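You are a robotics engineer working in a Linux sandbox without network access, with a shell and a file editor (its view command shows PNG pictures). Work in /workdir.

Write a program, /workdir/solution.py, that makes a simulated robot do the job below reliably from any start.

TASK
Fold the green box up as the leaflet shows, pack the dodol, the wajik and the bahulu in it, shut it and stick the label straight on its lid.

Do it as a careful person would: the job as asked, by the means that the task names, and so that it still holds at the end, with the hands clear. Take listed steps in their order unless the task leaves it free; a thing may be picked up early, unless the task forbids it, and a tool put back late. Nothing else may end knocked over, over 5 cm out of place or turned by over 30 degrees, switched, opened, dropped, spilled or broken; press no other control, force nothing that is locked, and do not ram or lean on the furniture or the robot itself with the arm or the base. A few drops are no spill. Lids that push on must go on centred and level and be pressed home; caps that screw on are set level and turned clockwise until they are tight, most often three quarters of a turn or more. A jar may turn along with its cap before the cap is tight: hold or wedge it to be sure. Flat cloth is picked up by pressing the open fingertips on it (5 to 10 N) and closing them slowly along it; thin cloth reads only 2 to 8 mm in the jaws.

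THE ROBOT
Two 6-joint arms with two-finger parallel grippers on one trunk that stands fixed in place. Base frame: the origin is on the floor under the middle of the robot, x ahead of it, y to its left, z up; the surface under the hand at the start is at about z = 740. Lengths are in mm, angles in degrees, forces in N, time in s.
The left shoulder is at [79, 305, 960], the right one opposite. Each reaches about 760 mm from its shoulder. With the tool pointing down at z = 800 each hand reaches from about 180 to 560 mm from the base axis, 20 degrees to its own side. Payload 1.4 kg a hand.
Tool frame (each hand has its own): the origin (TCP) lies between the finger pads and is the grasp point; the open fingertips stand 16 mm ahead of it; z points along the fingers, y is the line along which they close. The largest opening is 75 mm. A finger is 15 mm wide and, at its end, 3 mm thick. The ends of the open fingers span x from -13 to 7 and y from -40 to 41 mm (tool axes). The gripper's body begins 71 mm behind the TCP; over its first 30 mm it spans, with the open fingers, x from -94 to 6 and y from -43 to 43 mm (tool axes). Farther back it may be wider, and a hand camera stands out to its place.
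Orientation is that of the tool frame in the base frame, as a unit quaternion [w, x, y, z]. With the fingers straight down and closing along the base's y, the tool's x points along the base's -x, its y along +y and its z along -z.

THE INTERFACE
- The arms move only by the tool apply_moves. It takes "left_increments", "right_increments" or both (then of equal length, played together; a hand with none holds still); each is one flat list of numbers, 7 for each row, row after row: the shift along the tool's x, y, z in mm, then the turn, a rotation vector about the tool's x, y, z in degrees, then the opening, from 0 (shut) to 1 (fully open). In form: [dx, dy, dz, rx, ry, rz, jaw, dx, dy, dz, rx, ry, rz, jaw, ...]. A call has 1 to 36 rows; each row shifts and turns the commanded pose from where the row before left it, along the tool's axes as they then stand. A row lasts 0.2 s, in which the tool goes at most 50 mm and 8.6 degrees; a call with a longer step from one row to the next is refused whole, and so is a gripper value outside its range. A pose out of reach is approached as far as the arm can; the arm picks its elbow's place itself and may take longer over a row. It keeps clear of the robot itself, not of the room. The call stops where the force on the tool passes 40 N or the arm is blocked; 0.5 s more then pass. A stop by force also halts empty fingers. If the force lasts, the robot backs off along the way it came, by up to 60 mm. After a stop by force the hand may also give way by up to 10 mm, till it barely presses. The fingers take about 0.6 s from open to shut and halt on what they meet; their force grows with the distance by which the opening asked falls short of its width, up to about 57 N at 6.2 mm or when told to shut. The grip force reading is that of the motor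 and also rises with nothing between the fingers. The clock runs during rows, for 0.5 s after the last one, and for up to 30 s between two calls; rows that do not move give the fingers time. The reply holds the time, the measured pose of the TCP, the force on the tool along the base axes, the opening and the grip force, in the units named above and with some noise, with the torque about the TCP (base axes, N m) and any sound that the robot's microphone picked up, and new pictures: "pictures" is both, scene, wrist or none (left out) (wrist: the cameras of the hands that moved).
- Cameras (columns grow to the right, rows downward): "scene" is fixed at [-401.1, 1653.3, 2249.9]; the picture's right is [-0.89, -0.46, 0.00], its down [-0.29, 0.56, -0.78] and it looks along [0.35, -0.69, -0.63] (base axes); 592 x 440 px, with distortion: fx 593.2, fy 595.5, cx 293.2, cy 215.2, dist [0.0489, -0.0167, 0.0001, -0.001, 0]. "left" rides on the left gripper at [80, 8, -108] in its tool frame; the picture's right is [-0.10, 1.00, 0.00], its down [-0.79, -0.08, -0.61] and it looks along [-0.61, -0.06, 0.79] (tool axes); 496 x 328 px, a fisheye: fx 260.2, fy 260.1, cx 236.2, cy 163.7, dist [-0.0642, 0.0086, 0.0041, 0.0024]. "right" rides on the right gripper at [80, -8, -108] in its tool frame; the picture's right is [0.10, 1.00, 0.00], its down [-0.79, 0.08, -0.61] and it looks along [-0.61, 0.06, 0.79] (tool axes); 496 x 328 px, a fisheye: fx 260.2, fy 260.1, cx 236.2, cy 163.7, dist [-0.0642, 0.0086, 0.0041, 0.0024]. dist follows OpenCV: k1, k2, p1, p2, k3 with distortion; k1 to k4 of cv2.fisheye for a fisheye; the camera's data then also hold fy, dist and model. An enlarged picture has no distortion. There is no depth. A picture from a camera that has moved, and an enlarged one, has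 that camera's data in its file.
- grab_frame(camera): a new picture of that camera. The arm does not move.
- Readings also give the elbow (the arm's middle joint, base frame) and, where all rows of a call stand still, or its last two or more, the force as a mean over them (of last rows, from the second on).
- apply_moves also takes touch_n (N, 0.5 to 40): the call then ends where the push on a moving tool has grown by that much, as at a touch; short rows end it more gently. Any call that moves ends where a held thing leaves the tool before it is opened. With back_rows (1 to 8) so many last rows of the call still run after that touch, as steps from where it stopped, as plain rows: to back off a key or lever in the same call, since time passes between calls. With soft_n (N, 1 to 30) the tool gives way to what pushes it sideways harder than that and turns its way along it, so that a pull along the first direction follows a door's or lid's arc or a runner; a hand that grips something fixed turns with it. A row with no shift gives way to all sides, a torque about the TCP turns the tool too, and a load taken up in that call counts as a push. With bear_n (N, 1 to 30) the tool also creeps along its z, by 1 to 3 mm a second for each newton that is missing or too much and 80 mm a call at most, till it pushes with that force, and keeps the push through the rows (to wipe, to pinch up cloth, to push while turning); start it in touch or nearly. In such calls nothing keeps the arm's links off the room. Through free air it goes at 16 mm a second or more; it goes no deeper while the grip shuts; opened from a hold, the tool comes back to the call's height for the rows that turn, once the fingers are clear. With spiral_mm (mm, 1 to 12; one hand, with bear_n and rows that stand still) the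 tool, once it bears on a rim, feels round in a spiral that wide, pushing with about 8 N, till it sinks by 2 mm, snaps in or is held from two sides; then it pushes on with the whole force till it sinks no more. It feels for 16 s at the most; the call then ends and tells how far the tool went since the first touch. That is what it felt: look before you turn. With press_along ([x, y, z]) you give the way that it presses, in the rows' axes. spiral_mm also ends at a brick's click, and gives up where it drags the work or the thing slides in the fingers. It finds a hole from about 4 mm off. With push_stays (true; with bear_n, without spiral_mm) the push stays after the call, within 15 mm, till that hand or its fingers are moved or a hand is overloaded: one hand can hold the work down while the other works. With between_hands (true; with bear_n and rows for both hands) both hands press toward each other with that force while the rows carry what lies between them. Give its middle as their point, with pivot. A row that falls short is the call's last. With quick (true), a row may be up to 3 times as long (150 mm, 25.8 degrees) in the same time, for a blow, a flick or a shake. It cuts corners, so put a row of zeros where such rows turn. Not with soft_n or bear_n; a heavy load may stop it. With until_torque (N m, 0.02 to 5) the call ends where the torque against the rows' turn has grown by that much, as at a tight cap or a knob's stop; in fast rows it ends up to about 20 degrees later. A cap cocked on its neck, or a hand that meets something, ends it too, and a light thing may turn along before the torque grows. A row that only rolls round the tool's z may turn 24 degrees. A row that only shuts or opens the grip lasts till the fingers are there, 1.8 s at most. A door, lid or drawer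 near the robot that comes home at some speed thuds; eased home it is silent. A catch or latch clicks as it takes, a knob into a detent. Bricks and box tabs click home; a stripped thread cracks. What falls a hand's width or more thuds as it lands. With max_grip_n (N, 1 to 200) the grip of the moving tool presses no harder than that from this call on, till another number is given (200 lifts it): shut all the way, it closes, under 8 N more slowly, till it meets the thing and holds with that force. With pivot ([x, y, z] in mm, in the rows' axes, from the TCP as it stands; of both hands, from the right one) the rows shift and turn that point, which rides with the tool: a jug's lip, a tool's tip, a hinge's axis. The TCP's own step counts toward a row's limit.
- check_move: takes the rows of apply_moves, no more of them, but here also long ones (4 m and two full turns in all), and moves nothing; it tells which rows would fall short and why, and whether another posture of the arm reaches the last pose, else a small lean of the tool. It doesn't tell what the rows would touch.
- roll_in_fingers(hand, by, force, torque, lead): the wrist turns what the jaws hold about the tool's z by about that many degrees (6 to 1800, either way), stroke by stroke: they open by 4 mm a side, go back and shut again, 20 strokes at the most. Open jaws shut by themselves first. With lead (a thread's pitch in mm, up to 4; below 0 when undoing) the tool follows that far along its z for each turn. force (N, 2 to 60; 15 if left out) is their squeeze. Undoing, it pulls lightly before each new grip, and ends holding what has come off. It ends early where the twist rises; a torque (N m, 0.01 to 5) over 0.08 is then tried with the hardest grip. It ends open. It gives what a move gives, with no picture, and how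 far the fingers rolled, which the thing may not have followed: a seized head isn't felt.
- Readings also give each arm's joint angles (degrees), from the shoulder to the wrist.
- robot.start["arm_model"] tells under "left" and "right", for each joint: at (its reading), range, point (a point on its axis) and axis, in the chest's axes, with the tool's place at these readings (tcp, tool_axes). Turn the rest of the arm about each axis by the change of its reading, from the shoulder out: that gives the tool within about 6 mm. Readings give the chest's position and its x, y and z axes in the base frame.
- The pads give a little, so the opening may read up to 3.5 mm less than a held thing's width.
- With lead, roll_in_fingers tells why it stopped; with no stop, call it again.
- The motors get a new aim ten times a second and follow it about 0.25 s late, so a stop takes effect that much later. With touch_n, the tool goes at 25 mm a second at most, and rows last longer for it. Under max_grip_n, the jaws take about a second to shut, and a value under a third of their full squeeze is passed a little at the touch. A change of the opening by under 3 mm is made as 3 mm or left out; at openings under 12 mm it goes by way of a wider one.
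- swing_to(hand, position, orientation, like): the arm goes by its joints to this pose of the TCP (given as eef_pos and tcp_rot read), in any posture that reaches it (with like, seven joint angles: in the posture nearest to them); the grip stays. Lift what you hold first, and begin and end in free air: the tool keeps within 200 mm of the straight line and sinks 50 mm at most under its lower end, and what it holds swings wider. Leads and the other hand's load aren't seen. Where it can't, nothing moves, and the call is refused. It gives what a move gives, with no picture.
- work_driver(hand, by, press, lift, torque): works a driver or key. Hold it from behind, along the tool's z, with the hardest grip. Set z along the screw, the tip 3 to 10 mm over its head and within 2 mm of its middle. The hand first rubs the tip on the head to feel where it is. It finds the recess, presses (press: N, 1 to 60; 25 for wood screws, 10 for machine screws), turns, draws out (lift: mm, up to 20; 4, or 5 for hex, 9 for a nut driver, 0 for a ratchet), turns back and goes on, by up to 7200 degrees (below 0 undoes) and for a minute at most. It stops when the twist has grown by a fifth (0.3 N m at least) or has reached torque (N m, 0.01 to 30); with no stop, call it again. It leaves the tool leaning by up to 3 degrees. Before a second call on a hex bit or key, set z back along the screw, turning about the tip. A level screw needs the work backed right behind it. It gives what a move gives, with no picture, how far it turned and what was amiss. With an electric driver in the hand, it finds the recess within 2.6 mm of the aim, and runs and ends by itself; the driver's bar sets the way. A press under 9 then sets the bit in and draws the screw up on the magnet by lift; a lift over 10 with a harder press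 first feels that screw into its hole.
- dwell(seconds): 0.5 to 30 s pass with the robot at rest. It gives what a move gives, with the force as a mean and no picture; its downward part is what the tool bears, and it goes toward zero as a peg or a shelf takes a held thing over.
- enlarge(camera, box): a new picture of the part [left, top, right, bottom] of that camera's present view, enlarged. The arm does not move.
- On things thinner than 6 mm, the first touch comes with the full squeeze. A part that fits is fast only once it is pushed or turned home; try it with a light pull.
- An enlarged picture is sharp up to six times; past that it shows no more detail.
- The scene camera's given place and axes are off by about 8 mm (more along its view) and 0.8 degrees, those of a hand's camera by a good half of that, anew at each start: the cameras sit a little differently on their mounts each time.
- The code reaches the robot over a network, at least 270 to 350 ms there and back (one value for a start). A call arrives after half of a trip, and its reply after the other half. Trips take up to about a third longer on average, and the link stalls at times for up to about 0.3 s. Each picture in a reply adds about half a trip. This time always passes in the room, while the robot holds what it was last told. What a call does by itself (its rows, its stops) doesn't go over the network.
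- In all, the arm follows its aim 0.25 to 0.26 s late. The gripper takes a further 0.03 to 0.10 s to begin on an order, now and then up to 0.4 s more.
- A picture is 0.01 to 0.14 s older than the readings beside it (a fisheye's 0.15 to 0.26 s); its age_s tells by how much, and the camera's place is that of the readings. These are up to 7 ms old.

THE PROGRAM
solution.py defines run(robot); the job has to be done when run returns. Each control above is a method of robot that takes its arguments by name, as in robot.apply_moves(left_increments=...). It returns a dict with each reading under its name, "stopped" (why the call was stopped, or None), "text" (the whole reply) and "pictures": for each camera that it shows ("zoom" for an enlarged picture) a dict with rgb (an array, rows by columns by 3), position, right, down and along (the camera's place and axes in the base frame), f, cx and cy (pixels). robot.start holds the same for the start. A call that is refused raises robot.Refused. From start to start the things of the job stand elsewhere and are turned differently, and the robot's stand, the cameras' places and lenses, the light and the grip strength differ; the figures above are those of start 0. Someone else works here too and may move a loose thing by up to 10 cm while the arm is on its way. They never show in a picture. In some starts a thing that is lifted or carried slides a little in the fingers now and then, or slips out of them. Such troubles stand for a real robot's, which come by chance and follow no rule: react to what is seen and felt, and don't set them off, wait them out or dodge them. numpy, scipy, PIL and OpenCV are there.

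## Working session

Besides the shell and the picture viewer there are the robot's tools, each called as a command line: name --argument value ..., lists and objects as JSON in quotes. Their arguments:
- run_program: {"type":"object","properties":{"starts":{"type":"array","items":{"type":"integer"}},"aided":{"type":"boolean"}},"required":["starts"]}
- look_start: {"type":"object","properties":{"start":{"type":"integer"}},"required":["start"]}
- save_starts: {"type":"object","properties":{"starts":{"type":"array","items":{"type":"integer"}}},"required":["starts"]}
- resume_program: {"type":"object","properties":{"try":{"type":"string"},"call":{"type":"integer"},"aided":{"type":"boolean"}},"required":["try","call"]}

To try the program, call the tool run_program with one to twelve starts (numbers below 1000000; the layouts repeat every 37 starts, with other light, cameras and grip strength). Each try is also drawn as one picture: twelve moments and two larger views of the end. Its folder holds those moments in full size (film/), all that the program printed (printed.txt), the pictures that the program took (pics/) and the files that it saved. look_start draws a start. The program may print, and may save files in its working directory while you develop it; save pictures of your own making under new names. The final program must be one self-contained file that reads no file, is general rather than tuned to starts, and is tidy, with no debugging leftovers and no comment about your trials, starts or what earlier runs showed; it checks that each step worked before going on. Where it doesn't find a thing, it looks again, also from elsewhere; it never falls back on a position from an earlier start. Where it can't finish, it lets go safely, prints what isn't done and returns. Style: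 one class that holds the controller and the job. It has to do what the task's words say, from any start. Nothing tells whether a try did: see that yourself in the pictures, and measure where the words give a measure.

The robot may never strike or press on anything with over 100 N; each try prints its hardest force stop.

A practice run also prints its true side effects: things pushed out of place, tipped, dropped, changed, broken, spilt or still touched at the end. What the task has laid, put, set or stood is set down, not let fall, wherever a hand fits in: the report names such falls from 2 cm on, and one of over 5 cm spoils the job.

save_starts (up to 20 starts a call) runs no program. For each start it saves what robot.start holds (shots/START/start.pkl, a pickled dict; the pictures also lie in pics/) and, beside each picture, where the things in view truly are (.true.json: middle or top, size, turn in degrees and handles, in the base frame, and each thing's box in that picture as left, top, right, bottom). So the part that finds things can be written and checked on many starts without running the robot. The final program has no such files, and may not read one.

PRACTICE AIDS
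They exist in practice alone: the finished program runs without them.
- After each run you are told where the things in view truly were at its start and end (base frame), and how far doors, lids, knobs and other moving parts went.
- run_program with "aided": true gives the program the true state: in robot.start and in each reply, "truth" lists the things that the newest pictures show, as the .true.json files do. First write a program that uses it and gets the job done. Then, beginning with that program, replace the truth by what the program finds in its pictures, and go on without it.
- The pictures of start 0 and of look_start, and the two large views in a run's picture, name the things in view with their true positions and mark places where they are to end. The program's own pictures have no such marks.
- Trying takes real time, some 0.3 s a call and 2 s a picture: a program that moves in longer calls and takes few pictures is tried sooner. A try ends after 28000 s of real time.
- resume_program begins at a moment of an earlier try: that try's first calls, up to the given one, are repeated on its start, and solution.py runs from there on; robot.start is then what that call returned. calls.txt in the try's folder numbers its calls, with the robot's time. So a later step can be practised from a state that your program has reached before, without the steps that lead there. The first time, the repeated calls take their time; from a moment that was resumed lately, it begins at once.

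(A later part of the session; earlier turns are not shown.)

```bash
cd /workdir; cat src/01_const.py src/10_arm.py
```

```text
# The blank, lying flat. Each panel: its parent, the way in which it extends from its crease,
# the crease's distance from the middle along that way, and its outline from crease end to crease end.
HALF_CARD = 1.5
FLOOR_X, FLOOR_Y, WALL = 98.3, 54.1, 63.1
EAR = [(95, 57), (143, 58), (147, 62), (147, 100), (122, 114), (95, 115.2)]
MIDDLE_PANELS = {
    "front": ("floor", -Y, 54.1, [(-97, -54.1), (-97, -117.3), (-11, -117.3), (-7.5, -109.5), (0, -106.5),
                                  (7.5, -109.5), (11, -117.3), (97, -117.3), (97, -54.1)]),
    "back": ("floor", Y, 54.1, [(97, 54.1), (97, 117.2), (-97, 117.2), (-97, 54.1)]),
    "lid": ("back", Y, 117.2, [(88, 117.2), (88, 221.8), (-88, 221.8), (-88, 117.2)]),
    "tuck": ("lid", Y, 221.8, [(83.5, 221.8), (83.5, 262), (81, 271), (75, 277), (67, 280), (-67, 280),
                               (-75, 277), (-81, 271), (-83.5, 262), (-83.5, 221.8)]),
}
SIDE_PANELS = {
    "front ear": ("front", 95, [(x, -y) for x, y in EAR[::-1]]),
    "back ear": ("back", 95, EAR),
    "outer": ("floor", 98.3, [(98.3, -55.5), (161.3, -55.5), (161.3, 55.5), (98.3, 55.5)]),
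    "top": ("outer", 161.3, [(161.3, -53.5), (168.1, -53.5), (168.1, 53.5), (161.3, 53.5)]),
    "inner": ("top", 168.1, [(168.1, -51.5), (232, -49), (232, 49), (168.1, 51.5)]),
    "wing": ("lid", 87, [(87, 118), (100, 123), (115, 132), (130, 146), (143.5, 165), (143.5, 197), (87, 216.8)]),
}
SLOT = [(89, 17), (89, 39.5), (94, 39.5), (94, 17), (89, 17)]

# The sweets in the order of packing, with the hues of their wrappers (0 is red, 1 yellow), and the things' sizes.
SWEETS = {"dodol": (0.15, 0.55), "wajik": (0.55, 1.0), "bahulu": (-0.3, 0.15)}
SWEET, FEEDER, LABEL = np.array([46.0, 85, 18]), np.array([118.0, 120, 75]), np.array([60.0, 80])

# The left gripper's outline as its camera sees it when it is open, from the fingertips.
GRIPPER_OUTLINE = [
    [(6.5, -62, -75), (7.4, -61.1, -71.3), (7.4, -55.1, -56.6), (7.1, -47.6, -38), (6.7, -44.4, -28.9),
     (6, -40.2, -1.3), (6, -37.5, -1.3), (-7.3, -37.5, -1.6), (-37.1, -37.5, -44.1), (-48.4, -37.5, -60.8)],
    [(-36.4, 37.5, -47.6), (-8.8, 37.5, -3.4), (6, 37.5, -1.3), (6, 40.2, -1.3), (7.2, 44.4, -29.9),
     (7.6, 49.8, -44), (7.1, 59.8, -67), (6.4, 60.6, -80.6)],
    [(2.3, -17.9, -88.6), (2.3, -1, -88.6)],
    [(8.4, 3.1, -81.7), (8.5, 21, -81.7)],
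]

PALM = np.array([8.4, 0, -81.7])

# For each joint: how far its motor and its gear give (degrees per N m), and its dead band from friction.
SOFTNESS = 1 / np.radians([80, 80, 80, 10, 10, 10])
GIVE = np.array([0.1, 0.03, 0.04, 0.25, 0.55, 0.4])
DEAD_BAND = np.array([0.22, 0.9, 0.62, 0.63, 0.48, 0.5])
# How far the fingertips may be told beyond what they press on before the robot takes the arm for blocked.
LONGEST_LAG, SHOVE_LAG = 128.0, 190.0
# What is learnt about an arm: joint offsets, pose of its base, pose of its camera, give under load.
ARM_MEAN = np.r_[np.zeros(18), 0, 0, -0.1, 0.6, 0.9, 0]
ARM_SPREAD = np.r_[np.full(6, 3.0), 1, 1, 1, 15, 15, 8, 0.4, 0.4, 0.4, 4, 4, 6, 0.01, 0.2, 0.3, 0.5, 0.5, 0.5]
LOOK_NOISE = np.r_[np.full(3, 0.15), np.full(3, 0.7)]
PLATE = (np.array([-150, -600, 801]), np.array([151, 600, 864]))

# A crease: its stiffness (N mm per degree and mm of length), the share of a bend that stays, the bend
# that springs back whole, and the time in which that part sets too while the bend is held.
CREASE, SET_SHARE, YIELD, CREEP = 0.013, 0.6, 15.0, 10.0
# Flaps that are lifted off the table: their length, and where along the crease they can be taken.
FLAPS = {"front": (63.2, (-72, -45, 45, 72)), "tuck": (58.2, (-48, 0, 48)),
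         **{f"{h} inner": (60.0, (0,)) for h in HANDS}, **{f"{h} wing": (56.5, (181 * SIDE[h],)) for h in HANDS}}
HOLD, PINCH_HOLD, LEVER_PRESS, PINCH_PRESS, SWEET_GRIP, TWIST = 15.0, 7.0, 19.0, 3.8, 4.0, 450.0
FLAP_TIME, WALL_TIME, RIDGE_PRESS = 14, 18, 27.0
# Grips on a sweet: how far the hand leans along it, and how far from its middle it is taken.
GRIP_LEANS, GRIP_OFFSETS = (0, 14, -14, 24, -24, 31, -31, 42, -42, 55, -55), (0, 8, -8, 15, -15, 26, -26)
# How far from the label's middle the fingertips hold it and how far it follows them as they leave; the middle of the shut lid's top.
LABEL_GRIP, LABEL_DRAG, LID = 23.0, 3.0, np.array([0, 1.8, WALL + 2 * HALF_CARD])


class Snag(Exception):
    """A step that did not go as planned."""


def to(goal=None, **more):
    """A waypoint: goal (pose of the fingertips), force, at (where it acts), jaw, step, rows, angles (of the box)."""
    return dict(more, goal=goal)


def aimed(along, x):
    """The turn of a hand with its fingers along a way and its camera toward x."""
    along = unit(along)
    x = unit(x - along * dot(along, np.asarray(x, float))[..., None])
    return np.stack(np.broadcast_arrays(x, np.cross(along, x), along), -1)


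def placed(turn, place, at=(0, 0, 0)):
    """The pose with this turn that puts the hand's point `at` on a place."""
    return pose(turn, place) @ shift(-np.asarray(at, float))


def choices(*lists):
    """All the combinations of some values, as one array for each list."""
    return [v.ravel() for v in np.meshgrid(*(np.asarray(v) for v in lists), indexing="ij")]


def uprights(tilts=(14, 28)):
    """Turns of a hand that points more or less down, and their tilts."""
    tilt, way, roll = choices((0, *tilts), range(0, 360, 45), range(0, 360, 45))
    tilt, way, roll = (v[(tilt > 0) | (way == 0)] for v in (tilt, way, roll))
    return spin(np.c_[cos(way), sin(way), 0 * way], tilt) @ spin(Z, roll) @ spin(Y, 180), tilt


def drag(force):
    """The level part of a force on the box, less the friction that its downward part makes."""
    level = force * (1, 1, 0)
    return level * np.clip(1 + 0.3 * force[..., 2] / (norm(level) + 0.01), 0, 1)[..., None]


def block(place, size):
    return place, size * (-0.5, -0.5, 0), size * (0.5, 0.5, 1)


def box_distance(points, low, high):
    gap = np.maximum(low - points, points - high)
    return norm(np.maximum(gap, 0)) + np.minimum(gap.max(-1), 0)


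class Packer:
    """The controller of the two arms, and the job."""

    def __init__(self, robot):
        self.robot = robot
        self.reply = robot.start
        self.arms = {h: self.read_arm(h) for h in HANDS}
        self.build_blank()
        self.build_gripper()
        self.angles = dict.fromkeys(self.panels, 0.0)
        self.unsure = dict.fromkeys(list(self.panels)[1:], 0.2)
        self.box_places = []
        self.touched = True
        self.looks = []
        self.obstacles = {}
        self.things = {}
        self.packed = {}
        self.failures = {}
        self.clicks = 0
        self.table_edge = 0.0
        self.random = np.random.default_rng(0)
        for h in HANDS:
            self.resync(h)

    # ---------------------------------------------------------------- kinematics

    def read_arm(self, h):
        model = self.robot.start["arm_model"][h]
        used = [0, 1, 3, 4, 5, 6]
        chest = np.array(self.robot.start["chest position"]).round(-1)
        a = SimpleNamespace(at=np.array(model["at"])[used], range=np.array(model["range"])[used],
                            points=np.array(model["point"])[used] + chest,
                            axes=unit(np.array(model["axis"])[used]))
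        a.tool = pose(Rotation.from_matrix(np.transpose(model["tool_axes"])).as_matrix(),
                      model["tcp"] + chest) @ shift(0, 0, TIP)
        a.cross = np.cross(np.eye(3), a.axes[:, None])
        a.wrist = a.points[5] + a.axes[5] * dot(a.points[4] - a.points[5], a.axes[5])
        a.ahead = np.cross(a.axes[1], Z) * np.sign(dot(np.cross(a.axes[1], Z), a.points[1] - a.points[0]))
        a.mount = inv(self.read_pose(h)) @ camera_pose(self.robot.start["pictures"][h])
        a.learnt, a.mean, a.weight = ARM_MEAN.copy(), ARM_MEAN.copy(), np.diag(ARM_SPREAD ** -2.0)
        a.jaw, a.load, a.white = self.reply[h + "_grip_width"], 0, None
        a.told, a.adrift = self.read_pose(h), False
        return a

    def read_pose(self, h):
        w, x, y, z = self.reply[h + "_tcp_rot"]
        return pose(Rotation.from_quat([x, y, z, w]).as_matrix(), self.reply[h + "_eef_pos"]) @ shift(0, 0, TIP)

    @staticmethod
    def chain(a, q):
        """Fingertip poses, joint points and joint axes for rows of joint angles."""
        turn, place = np.broadcast_to(np.eye(3), q.shape[:-1] + (3, 3)), np.zeros(3)
        s, c = sin(q - a.at)[..., None, None], cos(q - a.at)[..., None, None]
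        points, axes = [], []
        for i, k in enumerate(a.cross):
            axes.append(turn @ a.axes[i])
            points.append(turn @ a.points[i] + place)
            turn = turn @ (np.eye(3) + s[..., i, :, :] * k + (1 - c[..., i, :, :]) * (k @ k))
            place = points[-1] - turn @ a.points[i]
        return pose(turn, place) @ a.tool, np.stack(points, -2), np.stack(axes, -2)

    def solve(self, a, goal):
        """Joint angles for fingertip poses, and how many degrees they stay within the arm's reach."""
        def signed(u, v, axis):
            return np.degrees(np.arctan2(dot(np.cross(u, v), axis), dot(u, v) - dot(u, axis) * dot(v, axis)))

        def flat(v, ahead=a.ahead):
            return dot(v, ahead) + 1j * v[..., 2]

        wrist = goal[..., :3, :3] @ carry(inv(a.tool), a.wrist) + goal[..., :3, 3]
        ahead = unit((wrist - a.points[0]) * (1, 1, 0))
        roll = goal[..., :3, :3] @ (a.tool[:3, :3].T @ a.axes[5])
        pitch = np.angle(flat(roll, ahead) / flat(a.axes[5]))
        upper, fore = flat(a.points[2] - a.points[1]), flat(a.points[3] - a.points[2])
        reach = (flat(wrist - a.points[0], ahead) - flat(a.points[1] - a.points[0])
                 - flat(a.wrist - a.points[3]) * np.exp(1j * pitch))
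        inner = (abs(reach) ** 2 - abs(upper) ** 2 - abs(fore) ** 2) / (2 * abs(upper * fore))
        elbow = -np.arccos(np.clip(inner, -1, 1)) - np.angle(fore / upper)
        shoulder = np.angle(reach / (upper + fore * np.exp(1j * elbow)))
        sense = a.axes[1:4] @ np.cross(a.ahead, Z)
        q = np.zeros(goal.shape[:-2] + (6,)) + a.at
        q[..., 0] += signed(a.ahead, ahead, a.axes[0])
        q[..., 1:4] += np.degrees(np.stack([shoulder, elbow, pitch - shoulder - elbow], -1)) * np.sign(sense)
        q[..., 3] = wrap(q[..., 3])
        axes = self.chain(a, q)[2]
        q[..., 4] += signed(axes[..., 5, :], roll, axes[..., 4, :])
        tool, _, axes = self.chain(a, q)
        q[..., 5] = wrap(q[..., 5] + signed(tool[..., :3, 0], goal[..., :3, 0], axes[..., 5, :]))
        spare = np.minimum(q - a.range[:, 0], a.range[:, 1] - q).min(-1)
        return q, np.minimum(np.minimum(spare, 162 - q[..., 2]), (0.89 - inner) * 150)

    def torques(self, a, q, force=None, at=None):
        """Joint torques (N m): of the arm's own weight, or of a force at a point of the hand."""
        tool, points, axes = self.chain(a, q)
        if force is not None:
            point = (tool[..., :3, :3] @ at[..., None])[..., 0] + tool[..., :3, 3]
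            return dot(np.cross(point[..., None, :] - points, force[..., None, :]), axes) / 1000
        masses = ((1.2, points[..., 1:3, :].mean(-2), 1), (1.0, points[..., 2:4, :].mean(-2), 2),
                  (0.4, points[..., 4, :], 3), (1.0, carry(tool, (-40, 0, -126)), 5))
        return sum(dot(np.cross(centre[..., None, :] - points, -9.81 * mass * Z), axes) * (np.arange(6) <= link)
                   for mass, centre, link in masses) / 1000

    @staticmethod
    def base(a, learnt):
        return shift(a.points[0]) @ motion(learnt[6:12]) @ shift(-a.points[0])

    def true_pose(self, a, q, learnt):
        """Where the fingertips truly are when the motors of the unloaded arm read q."""
        return self.base(a, learnt) @ self.chain(a, q + learnt[:6] + learnt[18:] * self.torques(a, q))[0]

    def motor_angles(self, h, goal):
        """The readings at which the fingertips truly are at these poses, and the reach to spare."""
        a = self.arms[h]
        true, spare = self.solve(a, inv(self.base(a, a.learnt)) @ goal)
        q = true - a.learnt[:6]
        q = q - a.learnt[18:] * self.torques(a, q)
        return q, np.minimum(spare, np.minimum(q - a.range[:, 0], a.range[:, 1] - q).min(-1))

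    def joints(self, h):
        """The joint angles as read, less what the arm gives under the force that it exerts."""
        a = self.arms[h]
        return self.solve(a, self.read_pose(h))[0] - GIVE * a.push

    def where(self, h):
        """The true pose of the fingertips now."""
        return self.true_pose(self.arms[h], self.joints(h), self.arms[h].learnt)

    def width(self, h):
        return self.reply[h + "_grip_width"]

    # ---------------------------------------------------------------- moving

    def resync(self, h):
        """Takes the hand's present pose for its aim."""
        a = self.arms[h]
        a.effort, a.push, a.sense = np.zeros(7), np.zeros(6), np.zeros(6)
        a.q, a.goal = self.joints(h), self.where(h)

    def anchor(self, h):
        """Tells a free hand an absolute pose, since a call that fell short leaves its commanded pose in doubt."""
        a, (place, turn, joints) = self.arms[h], (self.reply[h + key] for key in ("_eef_pos", "_tcp_rot", "_joint angles"))
        with suppress(self.robot.Refused):
            told = self.read_pose(h)
            self.reply = self.robot.swing_to(hand=h, position=list(place), orientation=list(turn), like=list(joints))
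            a.told, a.adrift = told, False

    def expand(self, h, ways, step):
        """Rows (pose, effort, jaw, longest lag) that lead the hand through the waypoints. An effort is force, at and twist."""
        a = self.arms[h]
        goal, effort, jaw, rows = a.goal, a.effort, a.jaw, []
        for way in ways if isinstance(ways, list) else [ways]:
            way = way if isinstance(way, dict) else to(way)
            end = goal if way["goal"] is None else way["goal"]
            end_effort = np.r_[way.get("force", effort[:3]), way.get("at", effort[3:6]),
                               way.get("twist", 0 if "force" in way else effort[6])]
            turn, line = six(inv(goal) @ end)[:3], end[:3, 3] - goal[:3, 3]
            if abs(way.get("jaw", jaw) - jaw) >= 3 or way.get("jaw") in (0, OPEN):
                jaw = way["jaw"]
            landing = -line[2] / 6 * (end[2, 3] - abs(end[2, 1]) * jaw / 2 < TABLE + 12)
            n = max(way.get("rows", 1), int(np.ceil(max(norm(line) / way.get("step", step), norm(turn) / 7.5, landing) - 1e-6)))
            for t in np.arange(1, n + 1) / n:
                rows.append((pose(goal[:3, :3] @ spin(turn, t), goal[:3, 3] + line * t), effort + (end_effort - effort) * t,
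                             jaw, way.get("lag", LONGEST_LAG)))
            goal, effort = end, end_effort
        return rows

    def move(self, plans, step=30, **options):
        """Leads one hand or both through their waypoints, allowing for friction and for the soft joints."""
        plans = {h: self.expand(h, ways, step) for h, ways in plans.items()}
        solved = {}
        for h, rows in plans.items():
            a = self.arms[h]
            goals, efforts, _, longest = map(np.array, zip(*rows))
            q, spare = self.motor_angles(h, goals)
            if spare.min() < -1.5:
                raise Snag(f"the {h} hand can't reach there")
            tips, _, axes = self.chain(a, q)
            pushes = self.torques(a, q, efforts[:, :3], efforts[:, 3:6]) + axes[..., 2] * efforts[:, 6:] / 1000
            lag = norm((self.chain(a, q + pushes * (SOFTNESS + GIVE))[0] - tips)[:, :3, 3])
            solved[h] = q, pushes * (longest / np.maximum(lag, longest))[:, None]
        orders = {}
        for h, (q, pushes) in solved.items():
            a, orders[h] = self.arms[h], []
            for angles, a.push, (a.goal, a.effort, a.jaw, _) in zip(q, pushes, plans[h]):
                a.q, a.sense = angles, np.clip(a.sense + (angles - a.q) / 0.25, -1, 1)
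                orders[h].append(self.order(a))
        self.send(orders, **options)

    @staticmethod
    def order(a):
        """The joint angles and the opening that an arm has to be told."""
        return a.q + DEAD_BAND * a.sense + a.push * (SOFTNESS + GIVE), 0 if a.load else a.jaw

    def settle(self, *hands, times=2, within=1.0):
        """Nudges the joints that friction has left off their aim."""
        for _ in range(times):
            orders = {}
            for h in hands:
                a = self.arms[h]
                if norm(a.goal[:3, 3] - self.where(h)[:3, 3]) < within:
                    continue
                off = a.q - self.joints(h)
                further = np.where(off * a.sense > 0, a.sense + off / DEAD_BAND, np.sign(off))
                a.sense = np.where(abs(off) > (0.08, 0.08, 0.08, 0.2, 0.2, 0.3), further, a.sense)
                orders[h] = [self.order(a)]
            if orders:
                self.send(orders)

    def send(self, orders, **options):
        """Plays rows of joint angles and openings. A flap that shifts in the fingers halts a call, which is then taken up again."""
        orders = {**{h: [self.order(a)] for h, a in self.arms.items() if a.push.any()}, **orders}
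        count, aims, done = max(map(len, orders.values())), {}, 0
        for h, order in orders.items():
            a, (q, jaws) = self.arms[h], zip(*order, *order[-1:] * (count - len(order)))
            aims[h] = self.chain(a, np.clip(q, a.range[:, 0] + 0.4, a.range[:, 1] - 0.4))[0], jaws
        while done < count:
            rows, reached = {h: [] for h in aims}, []
            while done < count:
                steps = {h: six(shift(0, 0, TIP) @ inv(self.arms[h].told) @ aims[h][0][done] @ shift(0, 0, -TIP)) for h in aims}
                n = 1 + int(max(max(norm(step[:3]) / 8.5, norm(step[3:]) / 49) for step in steps.values()))
                if len(reached) + n > 36:
                    break
                for h, (poses, jaws) in aims.items():
                    parts = motion(steps[h] * np.arange(n + 1)[:, None] / n)
                    rows[h] += [[*d[3:], *d[:3], min(jaws[done] / OPEN, 1)] for d in six(inv(parts[:-1]) @ parts[1:])]
                    self.arms[h].told = poses[done]
                reached, done = reached + [done] * n, done + 1
            self.reply = self.robot.apply_moves(**{h + "_increments": np.ravel(r).tolist() for h, r in rows.items()}, **options)
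            self.clicks += str(self.reply.get("heard")).count("click")
            fault = self.reply["stopped"] or next((k + str(v) for k, v in self.reply.items() if "out of reach" in k), "")
            row = re.search(r"row (\d+).*held thing left", fault)
            for h in aims if fault else ():
                a = self.arms[h]
                a.adrift = a.push.any() or not self.reply["stopped"]
                if self.reply["stopped"]:
                    a.told = self.chain(a, self.solve(a, self.read_pose(h))[0] + GIVE * a.push * 0.7)[0]
            if row and not any(self.arms[h].load for h in aims):
                done = min(reached[min(int(row[1]), len(reached) - 1)], count - 1)
            elif fault:
                for h in aims:
                    self.resync(h)
                raise Snag("the arm stopped: " + fault)

    def await_jaws(self, h):
        """Gives closing fingers the time to meet what is between them."""
        for _ in range(5):
            before = self.width(h)
            self.send({h: [self.order(self.arms[h])]})
            if before - self.width(h) < 0.5:
                return

    def wait(self, seconds):
        self.reply = self.robot.dwell(seconds=seconds)
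        self.clicks += str(self.reply.get("heard")).count("click")
```

```bash
cd /workdir; cat src/30_plan.py; cat src/60_work.py
```

```text
    # ---------------------------------------------------------------- choosing how to do a step

    def step(self, title, run, costs, touch=(), held=False, **phases):
        """A step in the box frame. Its waypoints hold one pose for each of its variants."""
        last = dict(force=np.zeros(3), at=np.zeros(3), angles={})
        for way in sum(phases.values(), []):
            way.update({k: v for k, v in last.items() if way.get(k) is None})
            last = {k: way[k] for k in ("goal", "jaw", "force", "at", "angles")}
        ways = sum(phases.values(), [])
        ways = ways[:1] + [b for a, b in zip(ways, ways[1:]) if b["goal"] is not a["goal"] or b["jaw"] != a["jaw"]]
        s = SimpleNamespace(title=title, run=run, phases=phases, touch=touch, held=held, holders=None, variety=2 + 4 * held,
                            after={}, disturbs=(), mishaps=(), needs=(), spots=None, hold=HOLD, held_from=0,
                            goals=np.stack([way["goal"] for way in ways], 1),
                            slabs=[self.slabs(way["angles"]) for way in ways],
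                            jaws=np.tile([float(way["jaw"]) for way in ways], (len(costs), 1)),
                            forces=np.array([way["force"] for way in ways], float),
                            at=np.stack([np.broadcast_to(way["at"], (len(costs), 3)) for way in ways], 1))
        s.gaps = {h: np.min([self.gap(self.hand_balls(h, s.goals[:, k], s.jaws[:, k]), slabs, touch)
                             for k, slabs in enumerate(s.slabs)], 0) for h in HANDS}
        s.costs = {h: costs - np.minimum(s.gaps[h], 8) for h in HANDS}
        return s

    def holders(self, step):
        """The ways in which fingertips, shut or spread, can press the box to the table while a step is done."""
        if step.holders is None:
            spots = step.spots or [(x, y, 2 * HALF_CARD) for x in (-152, -120, -80, -45, -15, 15, 45, 80, 120, 152) for y in (-36, -16, 0, 16, 36)]
            grips = [(0, tilt, jaw) for tilt in (0, 14, -14, 27, -27) for jaw in (45, 70)] + [(0, 0, 0)]
            grips += [(tilt * sin(way), tilt * cos(way), 0) for tilt in (14, 27, 39) for way in range(0, 360, 45)]
            spot, roll, grip = choices(range(len(spots)), range(0, 360, 30), range(len(grips)))
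            places, tilts, jaws = np.array(spots)[spot], np.array(grips)[grip] * (1, 1, 0), np.array(grips)[grip, 2]
            at = np.c_[-6.3 * np.sign(tilts[:, 1].round()), 2.7 * np.sign(tilts[:, 0].round()), 0 * jaws]
            goals, on_top = placed(spin(Z, roll) @ spin(Y, 180) @ spin(tilts, -1.0), places, at), places[:, 2] > WALL
            span = abs(goals[:, :2, 1]) * jaws[:, None] / 2
            left, right = (86 if any(h + " outer" in slabs for slabs in step.slabs) else 155 for h in HANDS)
            good = ((places[:, :2] - span > (-left, -47)) & (places[:, :2] + span < (right, 47))).all(1)
            gaps = np.where(jaws == 0 if step.spots else good, 99.0, 0)
            slabs = {(name, slab[0].round().tobytes()): slab for s in step.slabs[::2] for name, slab in s.items()}
            for key in list(slabs)[::-1]:
                k = np.flatnonzero(gaps > 2)
                balls = self.hand_balls("left", shift(Z * 12 * on_top[k, None]) @ goals[k], jaws[k])
                gaps[k] = np.minimum(gaps[k], self.gap(balls, {key: slabs[key]}))
            good = gaps > 2
            costs = norm(tilts) / 5 * (1 + 2 * on_top) + 4 * on_top + abs(places[:, 1]) / 14 - np.minimum(gaps, 8)
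            step.holders = SimpleNamespace(
                variety=8, touch=(), goals=np.stack([shift(0, 0, 40) @ goals, goals], 1)[good],
                slabs=[step.slabs[0], slabs], jaws=np.c_[jaws, jaws][good], forces=np.array([0 * Z, -step.hold * Z]),
                at=np.stack([at, at], 1)[good], gaps=dict.fromkeys(HANDS, gaps[good]), costs=dict.fromkeys(HANDS, costs[good]))
        return step.holders

    def variants(self, step, h, place, margin, count, bias=None):
        """Some of the variants of a step that a hand can do with the box at a place, the best first."""
        index = np.flatnonzero(step.gaps[h] > 0)
        for keys in ([0], [len(step.forces) // 2, -1], slice(None)):
            if not len(index):
                return []
            q, spare = self.motor_angles(h, place @ step.goals[index][:, keys])
            good = (spare.min(1) > 2 + margin / 2) & (abs(np.diff(q, axis=1)).max((1, 2), initial=0) < 200)
            index, q, spare = index[good], q[good], spare[good].min(1)
        costs = step.costs[h][index] - np.minimum(spare, 10)
        ranks = costs + self.random.uniform(0, step.variety, len(costs))
        if bias is not None:
            ranks += bias[index]
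        order, found = np.argsort(ranks), []
        for part in np.split(order, range(count, len(order), count))[:4]:
            if len(found) >= count / 2 or not len(part):
                break
            push = self.torques(self.arms[h], q[part], step.forces @ place[:3, :3].T, step.at[index[part]])
            body = self.body(h, q[part], step.jaws[index[part]], push)
            room = self.room(body, step.touch).min(1)
            arm = carry(inv(place), body[:, :, 1, len(self.hand):])
            for k, slabs in enumerate(step.slabs):
                for frame, low, high in slabs.values():
                    room = np.minimum(room, box_distance(carry(inv(frame), arm[:, k]), low, high).min(1) - 42)
            found += [SimpleNamespace(step=step, hand=h, index=index[v], body=body[i], holder=None,
                                      cost=costs[v] - min(room[i], 15)) for i, v in enumerate(part) if room[i] > margin]
        return sorted(found, key=lambda job: job.cost)

    def arrange(self, step, place, margin=0):
        """The best way to do a step with the box at a place, or None. One of the steps that it needs must be possible too."""
        jobs = []
        for h in HANDS:
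            found = self.variants(step, h, place, margin, 12)[:12]
            if found and step.held:
                spots = self.holders(step).goals[:, 1]
                twists = np.array([abs(np.cross(step.goals[job.index, :, :3, 3] - spots[:, None, :3, 3], drag(step.forces))[..., 2]).max(1)
                                   for job in found])
                twists = np.maximum(twists - 3 * step.holders.jaws[:, 0] + 3 * abs(spots[:, 1, 3]) * (spots[:, 2, 3] < 20), 0)
                twists = twists / 25 + 199 * (twists > TWIST)
                middle = np.mean([job.body[:, 1, len(self.fingers):len(self.hand)] for job in found], (0, 1, 2))
                away = np.minimum(norm(carry(place @ spots, (-30, 0, -130)) - middle), 260)
                holders = [holder for bias in (twists.min(0) - away / 8, -away / 4)
                           for holder in self.variants(step.holders, OTHER[h], place, margin, 24, bias)[:24]]
                if not holders:
                    continue
                bodies = np.array([holder.body[1] for holder in holders])[:, None]
                for job, twist in zip(found, twists):
                    gaps = self.apart(job.body[step.held_from::3], bodies).min(1)
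                    costs = (np.array([holder.cost + twist[holder.index] for holder in holders])
                             - np.minimum(gaps, 15) + 199 * (gaps < margin))
                    job.holder, job.cost = holders[costs.argmin()], job.cost + costs.min()
                found = [job for job in found if job.cost < 110 and self.apart(job.body[step.held_from:, None], job.holder.body[:2]).min() > margin]
            jobs += found
        if jobs and step.needs and not any(self.arrange(later, place, margin + 3) for later in step.needs):
            return None
        return min(jobs, key=lambda job: job.cost, default=None)

    def prospects(self, step, places):
        """For many places of the box, the reach that the arms have to spare for a step at best."""
        best = np.full(len(places), -99.0)
        for h in HANDS:
            index = self.random.permutation(np.flatnonzero(step.gaps[h] > 0))[:30]
            k, v = choices(range(len(places)), index)
            spare, count = np.full(len(k), 99.0), len(step.forces)
            for key in (count * 2 // 3, 0, count // 2, count - 1):
                if len(k):
                    goals = places[k] @ step.goals[v, key]
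                    trunk = box_distance(carry(goals, self.hand[-8:, :3]), *PLATE).min(-1) - 45
                    spare = np.min([spare, self.motor_angles(h, goals)[1], trunk], 0)
                    k, v, spare = k[spare > 4], v[spare > 4], spare[spare > 4]
            np.maximum.at(best, k, spare)
        return np.minimum(best, np.max([self.prospects(later, places) for later in step.needs], 0)) if step.needs else best

    # ---------------------------------------------------------------- doing a step

    def approach(self, job):
        job.place, job.slip, job.holding = self.box, np.eye(4), False
        self.reach(job.hand, self.box @ job.step.goals[job.index, 0], job.step.jaws[job.index, 0], job.body)

    def begin(self, job):
        """Brings a hand to its step, with a last look at the box from where it is done."""
        h, planned, angles = job.hand, self.box, dict(self.angles)
        self.approach(job)
        view = self.shoot(h)
        fit = self.look(h, view=view)
        job.place = self.eye(view) @ inv(fit.eye) if fit else self.box
        if (norm(carry(job.place, self.edges.points) - carry(planned, self.edges.points)).max() > 25
                or any(abs(self.angles[name] - angles[name]) > 10 for name in job.step.after)):
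            raise Snag("the box is not as it was")
        self.touched = True

    def hold(self, job):
        """Presses the box to the table with the other hand, which may pinch a panel for that."""
        holder = job.holder
        holder.above, goal = self.box @ holder.step.goals[holder.index, :2]
        self.travel(holder.hand, holder.above, holder.step.jaws[holder.index, 0])
        ways = ([goal, to(rows=2), to(jaw=0, rows=4)] if holder.step.touch else
                [shift(0, 0, 7) @ goal, to(goal, force=-3 * Z, at=holder.step.at[holder.index, 1], rows=2)])
        self.move({holder.hand: ways + [to(force=-job.step.hold * Z, rows=2)]}, 15, max_grip_n=200)
        job.holding = True

    def play(self, job, phase, **options):
        """Does one phase of a step, or some waypoints. The holder pushes back, and a pinching hand keeps the box from turning about it."""
        ways = [dict(way, goal=job.place @ way["goal"][job.index] @ job.slip, force=job.place[:3, :3] @ way["force"],
                     at=np.broadcast_to(way["at"], (len(way["goal"]), 3))[job.index])
                for way in (job.step.phases[phase] if isinstance(phase, str) else phase)]
        plans = {job.hand: ways}
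        if job.holding:
            spot = self.arms[job.holder.hand].goal[:3, 3]
            for way in ways if "pinch" in job.step.phases else ():
                way["twist"] = 0.75 * np.cross(spot - way["goal"][:3, 3], way["force"])[2]
            plans[job.holder.hand] = [to(force=-job.step.hold * Z - drag(row[1][:3]) / 2)
                                      for row in self.expand(job.hand, ways, 14)]
        self.move(plans, 14, **options)

    def bend(self, job):
        """Plays the phases that bend creases, holding where told, and lets go."""
        for phase, seconds in job.step.holds.items():
            self.play(job, phase)
            if seconds:
                self.settle(job.hand, within=2.5)
                self.wait(seconds)
        self.play(job, "leave")
        self.end(job)

    def end(self, job):
        if job.holding:
            holder = job.holder
            self.move({holder.hand: [to(force=0 * Z, rows=2), to(jaw=holder.step.jaws[holder.index, 0], rows=2), holder.above]}, 20)

    def recover(self, snag):
        """Lets go after a step that went wrong and draws both hands back."""
        print("trying again:", snag)
        for h in HANDS:
            with suppress(Snag):
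                if not self.arms[h].load:
                    self.move({h: to(force=0 * Z, jaw=max(self.width(h), 30), rows=3)}, max_grip_n=200)
                    self.resync(h)
        for h in sorted(HANDS, key=lambda h: -self.arms[h].goal[2, 3]):
            a, other = self.arms[h], self.stance(OTHER[h])
            if a.load or (self.gap(self.stance(h)[1], self.box_slabs()) > 25 and a.goal[2, 3] > TABLE + 50):
                continue
            aside = unit((a.goal - self.arms[OTHER[h]].goal)[:3, 3] * (1, 1, 0))
            ways = np.array([a.goal @ shift(0, 0, -50), shift(0, 0, 45) @ a.goal @ shift(0, 0, -30), shift(0, 0, 60) @ a.goal,
                             shift(aside * 25 + Z * 55) @ a.goal])
            q, spare = self.motor_angles(h, ways)
            body = self.body(h, q, a.jaw)
            spare = np.min([spare, self.apart(body, other), self.room(body), 0 * spare], 0)
            with suppress(Snag):
                self.move({h: ways[spare.argmax()]}, 12)
        self.touched = True

    # ---------------------------------------------------------------- moving the box

    def box_room(self, places):
        """What the box has to spare from each thing about it and from the table's edge, at these places."""
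        poses = np.array(list(self.folded().values()))[self.edges.panel]
        points = (poses[:, :3, :3] @ self.edges.points[..., None])[..., 0] + poses[:, :3, 3]
        points = points[np.unique((points / 24).round(), axis=0, return_index=True)[1]]
        points = points[norm(np.maximum(abs(points[:, :2] - (0, 40)) - (70, 60), 0)) > 0].astype(np.float32)
        gaps = [box_distance(carry((inv(frame) @ places).astype(np.float32), points), *np.float32([low, high])).min(-1) - 12
                for frame, low, high in (*self.obstacles.values(), (np.eye(4), *PLATE))]
        floor = carry(places, np.c_[self.panels["floor"].outline, np.zeros(4)])
        weight = carry(places, points.mean(0))[..., 0]
        return np.stack([*gaps, floor[..., 0].min(-1) - self.table_edge - 5, weight - self.table_edge - 80], -1)

    def slide_map(self):
        """A grid of places for the box, how far it has to slide to each, and each one's predecessor on the way."""
        middle = np.array([0, 50 * cos(min(self.angles["back"], 90)), 0])
        x, y, yaw = *carry(self.box, middle)[:2], heading(self.box)
        axes = (x + 20 * np.arange(-((x - 200) // 20), 1 + max(540 - x, 0) // 20),
                y + 20 * np.arange(-(max(y + 180, 0) // 20), 1 + max(180 - y, 0) // 20), yaw + 8.0 * np.arange(-16, 17))
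        grid = np.stack(choices(*axes), -1)
        places, start = planar(*grid.T) @ shift(-middle), norm(grid - (x, y, yaw)).argmin()
        room = np.vstack([self.box_room(part) for part in np.array_split(places, 12)])
        free = np.flatnonzero((room >= np.minimum(room[start] - 2, 0)).all(1))
        room = room[free].min(1)
        i, j = cKDTree(grid[free] / (20, 20, 8)).query_pairs(1.8, output_type="ndarray").T
        lengths = norm((grid[free[i]] - grid[free[j]]) * (1, 1, 2)) * (1 + np.clip(12 - room[i], 0, 30) / 12)
        far, before = dijkstra(coo_matrix((lengths, (i, j)), (len(free),) * 2), False, np.searchsorted(free, start), True)
        return places[free], far + 3 * np.clip(15 - room, 0, 30), before

    def slide_job(self, grips, way):
        """The best of some grips with which a hand can take the box along a way, or along most of it."""
        jobs = []
        for job in grips:
            h, grip = job.hand, job.step.goals[job.index, -2]
            q, spare = self.motor_angles(h, np.stack([way, shift(0, 0, 55) @ way]) @ grip)
            body = self.body(h, q[0], 40)
            jumps = abs(np.diff(q[0], axis=0, prepend=q[0, :1])).max(1)
            count = np.cumprod((spare.min(0) > 3) & (jumps < 100) & (self.room(body) > 0)).sum()
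            if count > 1:
                jobs.append(SimpleNamespace(**{**vars(job), "body": np.concatenate([job.body, body[:count]]), "way": way[:count]}))
                if count == len(way):
                    break
        return max(jobs, key=lambda job: len(job.way), default=None)

    def shift_for(self, steps):
        """A job that slides the box to where some of these steps can be done, or toward such a place."""
        grips = sorted((job for step in self.handles() for h in HANDS for job in self.variants(step, h, self.box, 0, 30)),
                       key=lambda job: job.cost)
        if not grips:
            return None
        places, far, before = self.slide_map()
        some = np.flatnonzero(np.isfinite(far) & (before >= 0))
        some = some[np.argsort(self.random.exponential(1, len(some)) * (far[some] + 100) ** 2)[:260]]
        if not len(some):
            return None
        spare = np.array([self.prospects(step, places[some]) for step in steps])
        aims = np.array([next(iter(step.after), step.title) for step in steps])
        worth = sum(np.where(spare[aims == aim].max(0) > 4, 120 + 4 * np.minimum(spare[aims == aim].max(0), 20), 0) for aim in set(aims))
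        jobs, tries = [], 0
        for k in np.argsort(far[some] - worth):
            hopeful = [step for step, margin in zip(steps, spare[:, k]) if margin > 4]
            tries += len(hopeful)
            if any(self.arrange(step, places[some[k]], 5) for step in hopeful):
                path = [some[k]]
                while before[path[0]] >= 0:
                    path.insert(0, before[path[0]])
                job = self.slide_job(grips, places[path])
                if job and len(job.way) == len(path):
                    return job
                jobs += [(len(path) - 1.3 * len(job.way), job)] if job else []
            if len(jobs) > 5 or tries > 150:
                break
        return min(jobs, key=lambda pair: pair[0])[1] if jobs else None

    def slide(self, job):
        self.begin(job)
        self.pinch(job)
        grip = job.step.phases["pinch"][-1]["goal"][job.index] @ job.slip
        self.move({job.hand: [to(place @ grip, force=-1.5 * Z) for place in job.way[1:]] + [to(rows=2)]}, 16)
        job.place = job.way[-1]
        self.box_places.append(np.r_[job.place[:2, 3], heading(job.place)])
        self.adjust()
        self.play(job, "leave")

    # ---------------------------------------------------------------- the job

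    def get_bearings(self):
        """Learns the errors of both arms from the flat blank, and finds the table's edge and the things."""
        views = [self.prepare(h, self.robot.start["pictures"][h]) for h in HANDS]
        for view in views:
            self.fit_mount(view)
            self.look(view.hand, view)
        for h in HANDS:
            self.park(OTHER[h])
            views += self.calibrate(h, 9)
            colours = np.vstack([view.rgb[::6, ::6].reshape(-1, 3) for view in views if view.hand == h])
            self.arms[h].white = np.median(colours[colours.min(1) > np.percentile(colours.min(1), 60)], 0)
        self.table_edge = self.find_table_edge(views)
        self.note_leaflet()
        for view in views:
            self.notice(view)
            if view.hand == "right" and "label" not in self.things:
                self.note_label(view)
        self.seek_label()
        for name in SWEETS:
            if name not in self.things:
                self.seek(name)
        self.note_leaflet()

    def note_leaflet(self):
        """Keeps the arms from the back of the table, where the leaflet stands, except where things are known to lie."""
        back = max(self.table_edge + 460, carry(self.box, self.edges.points)[:, 0].max())
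        ys = [place[1, 3] for _, place in self.things.values() if place[0, 3] > back - 110]
        left, right = min([y - 85 for y in ys if y > 0] + [600]), max([y + 85 for y in ys if y < 0] + [-600])
        self.obstacles["leaflet"] = (planar(back, 0, 0) @ pose(spin(Y, 20)), np.array([0, right, 0]), np.array([200, left, 300]))

    def persist(self, lack, one_try, tries):
        """Repeats a stage until it finds that it is done."""
        for _ in range(tries):
            try:
                if one_try():
                    return
            except Snag as snag:
                self.recover(snag)
                self.inspect("left", {})
        raise Snag(lack)

    def work(self):
        try:
            self.get_bearings()
            self.persist("the box is not folded", self.fold_tray, 75)
            for name in SWEETS:
                self.persist(f"the {name} is not packed", lambda: self.pack(name), 12)
            self.persist("the lid is not shut", self.shut_lid, 20)
            self.persist("the label is not on the lid", self.stick_label, 5)
            self.persist("the lid has not stayed shut", self.shut_lid, 3)
            print("done")
        except Snag as snag:
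            print("not done:", snag)
        for h in HANDS:
            with suppress(Snag):
                self.arms[h].load = 0
                self.travel(h, shift(0, 0, 60) @ self.arms[h].goal, OPEN)
                self.park(h)
```

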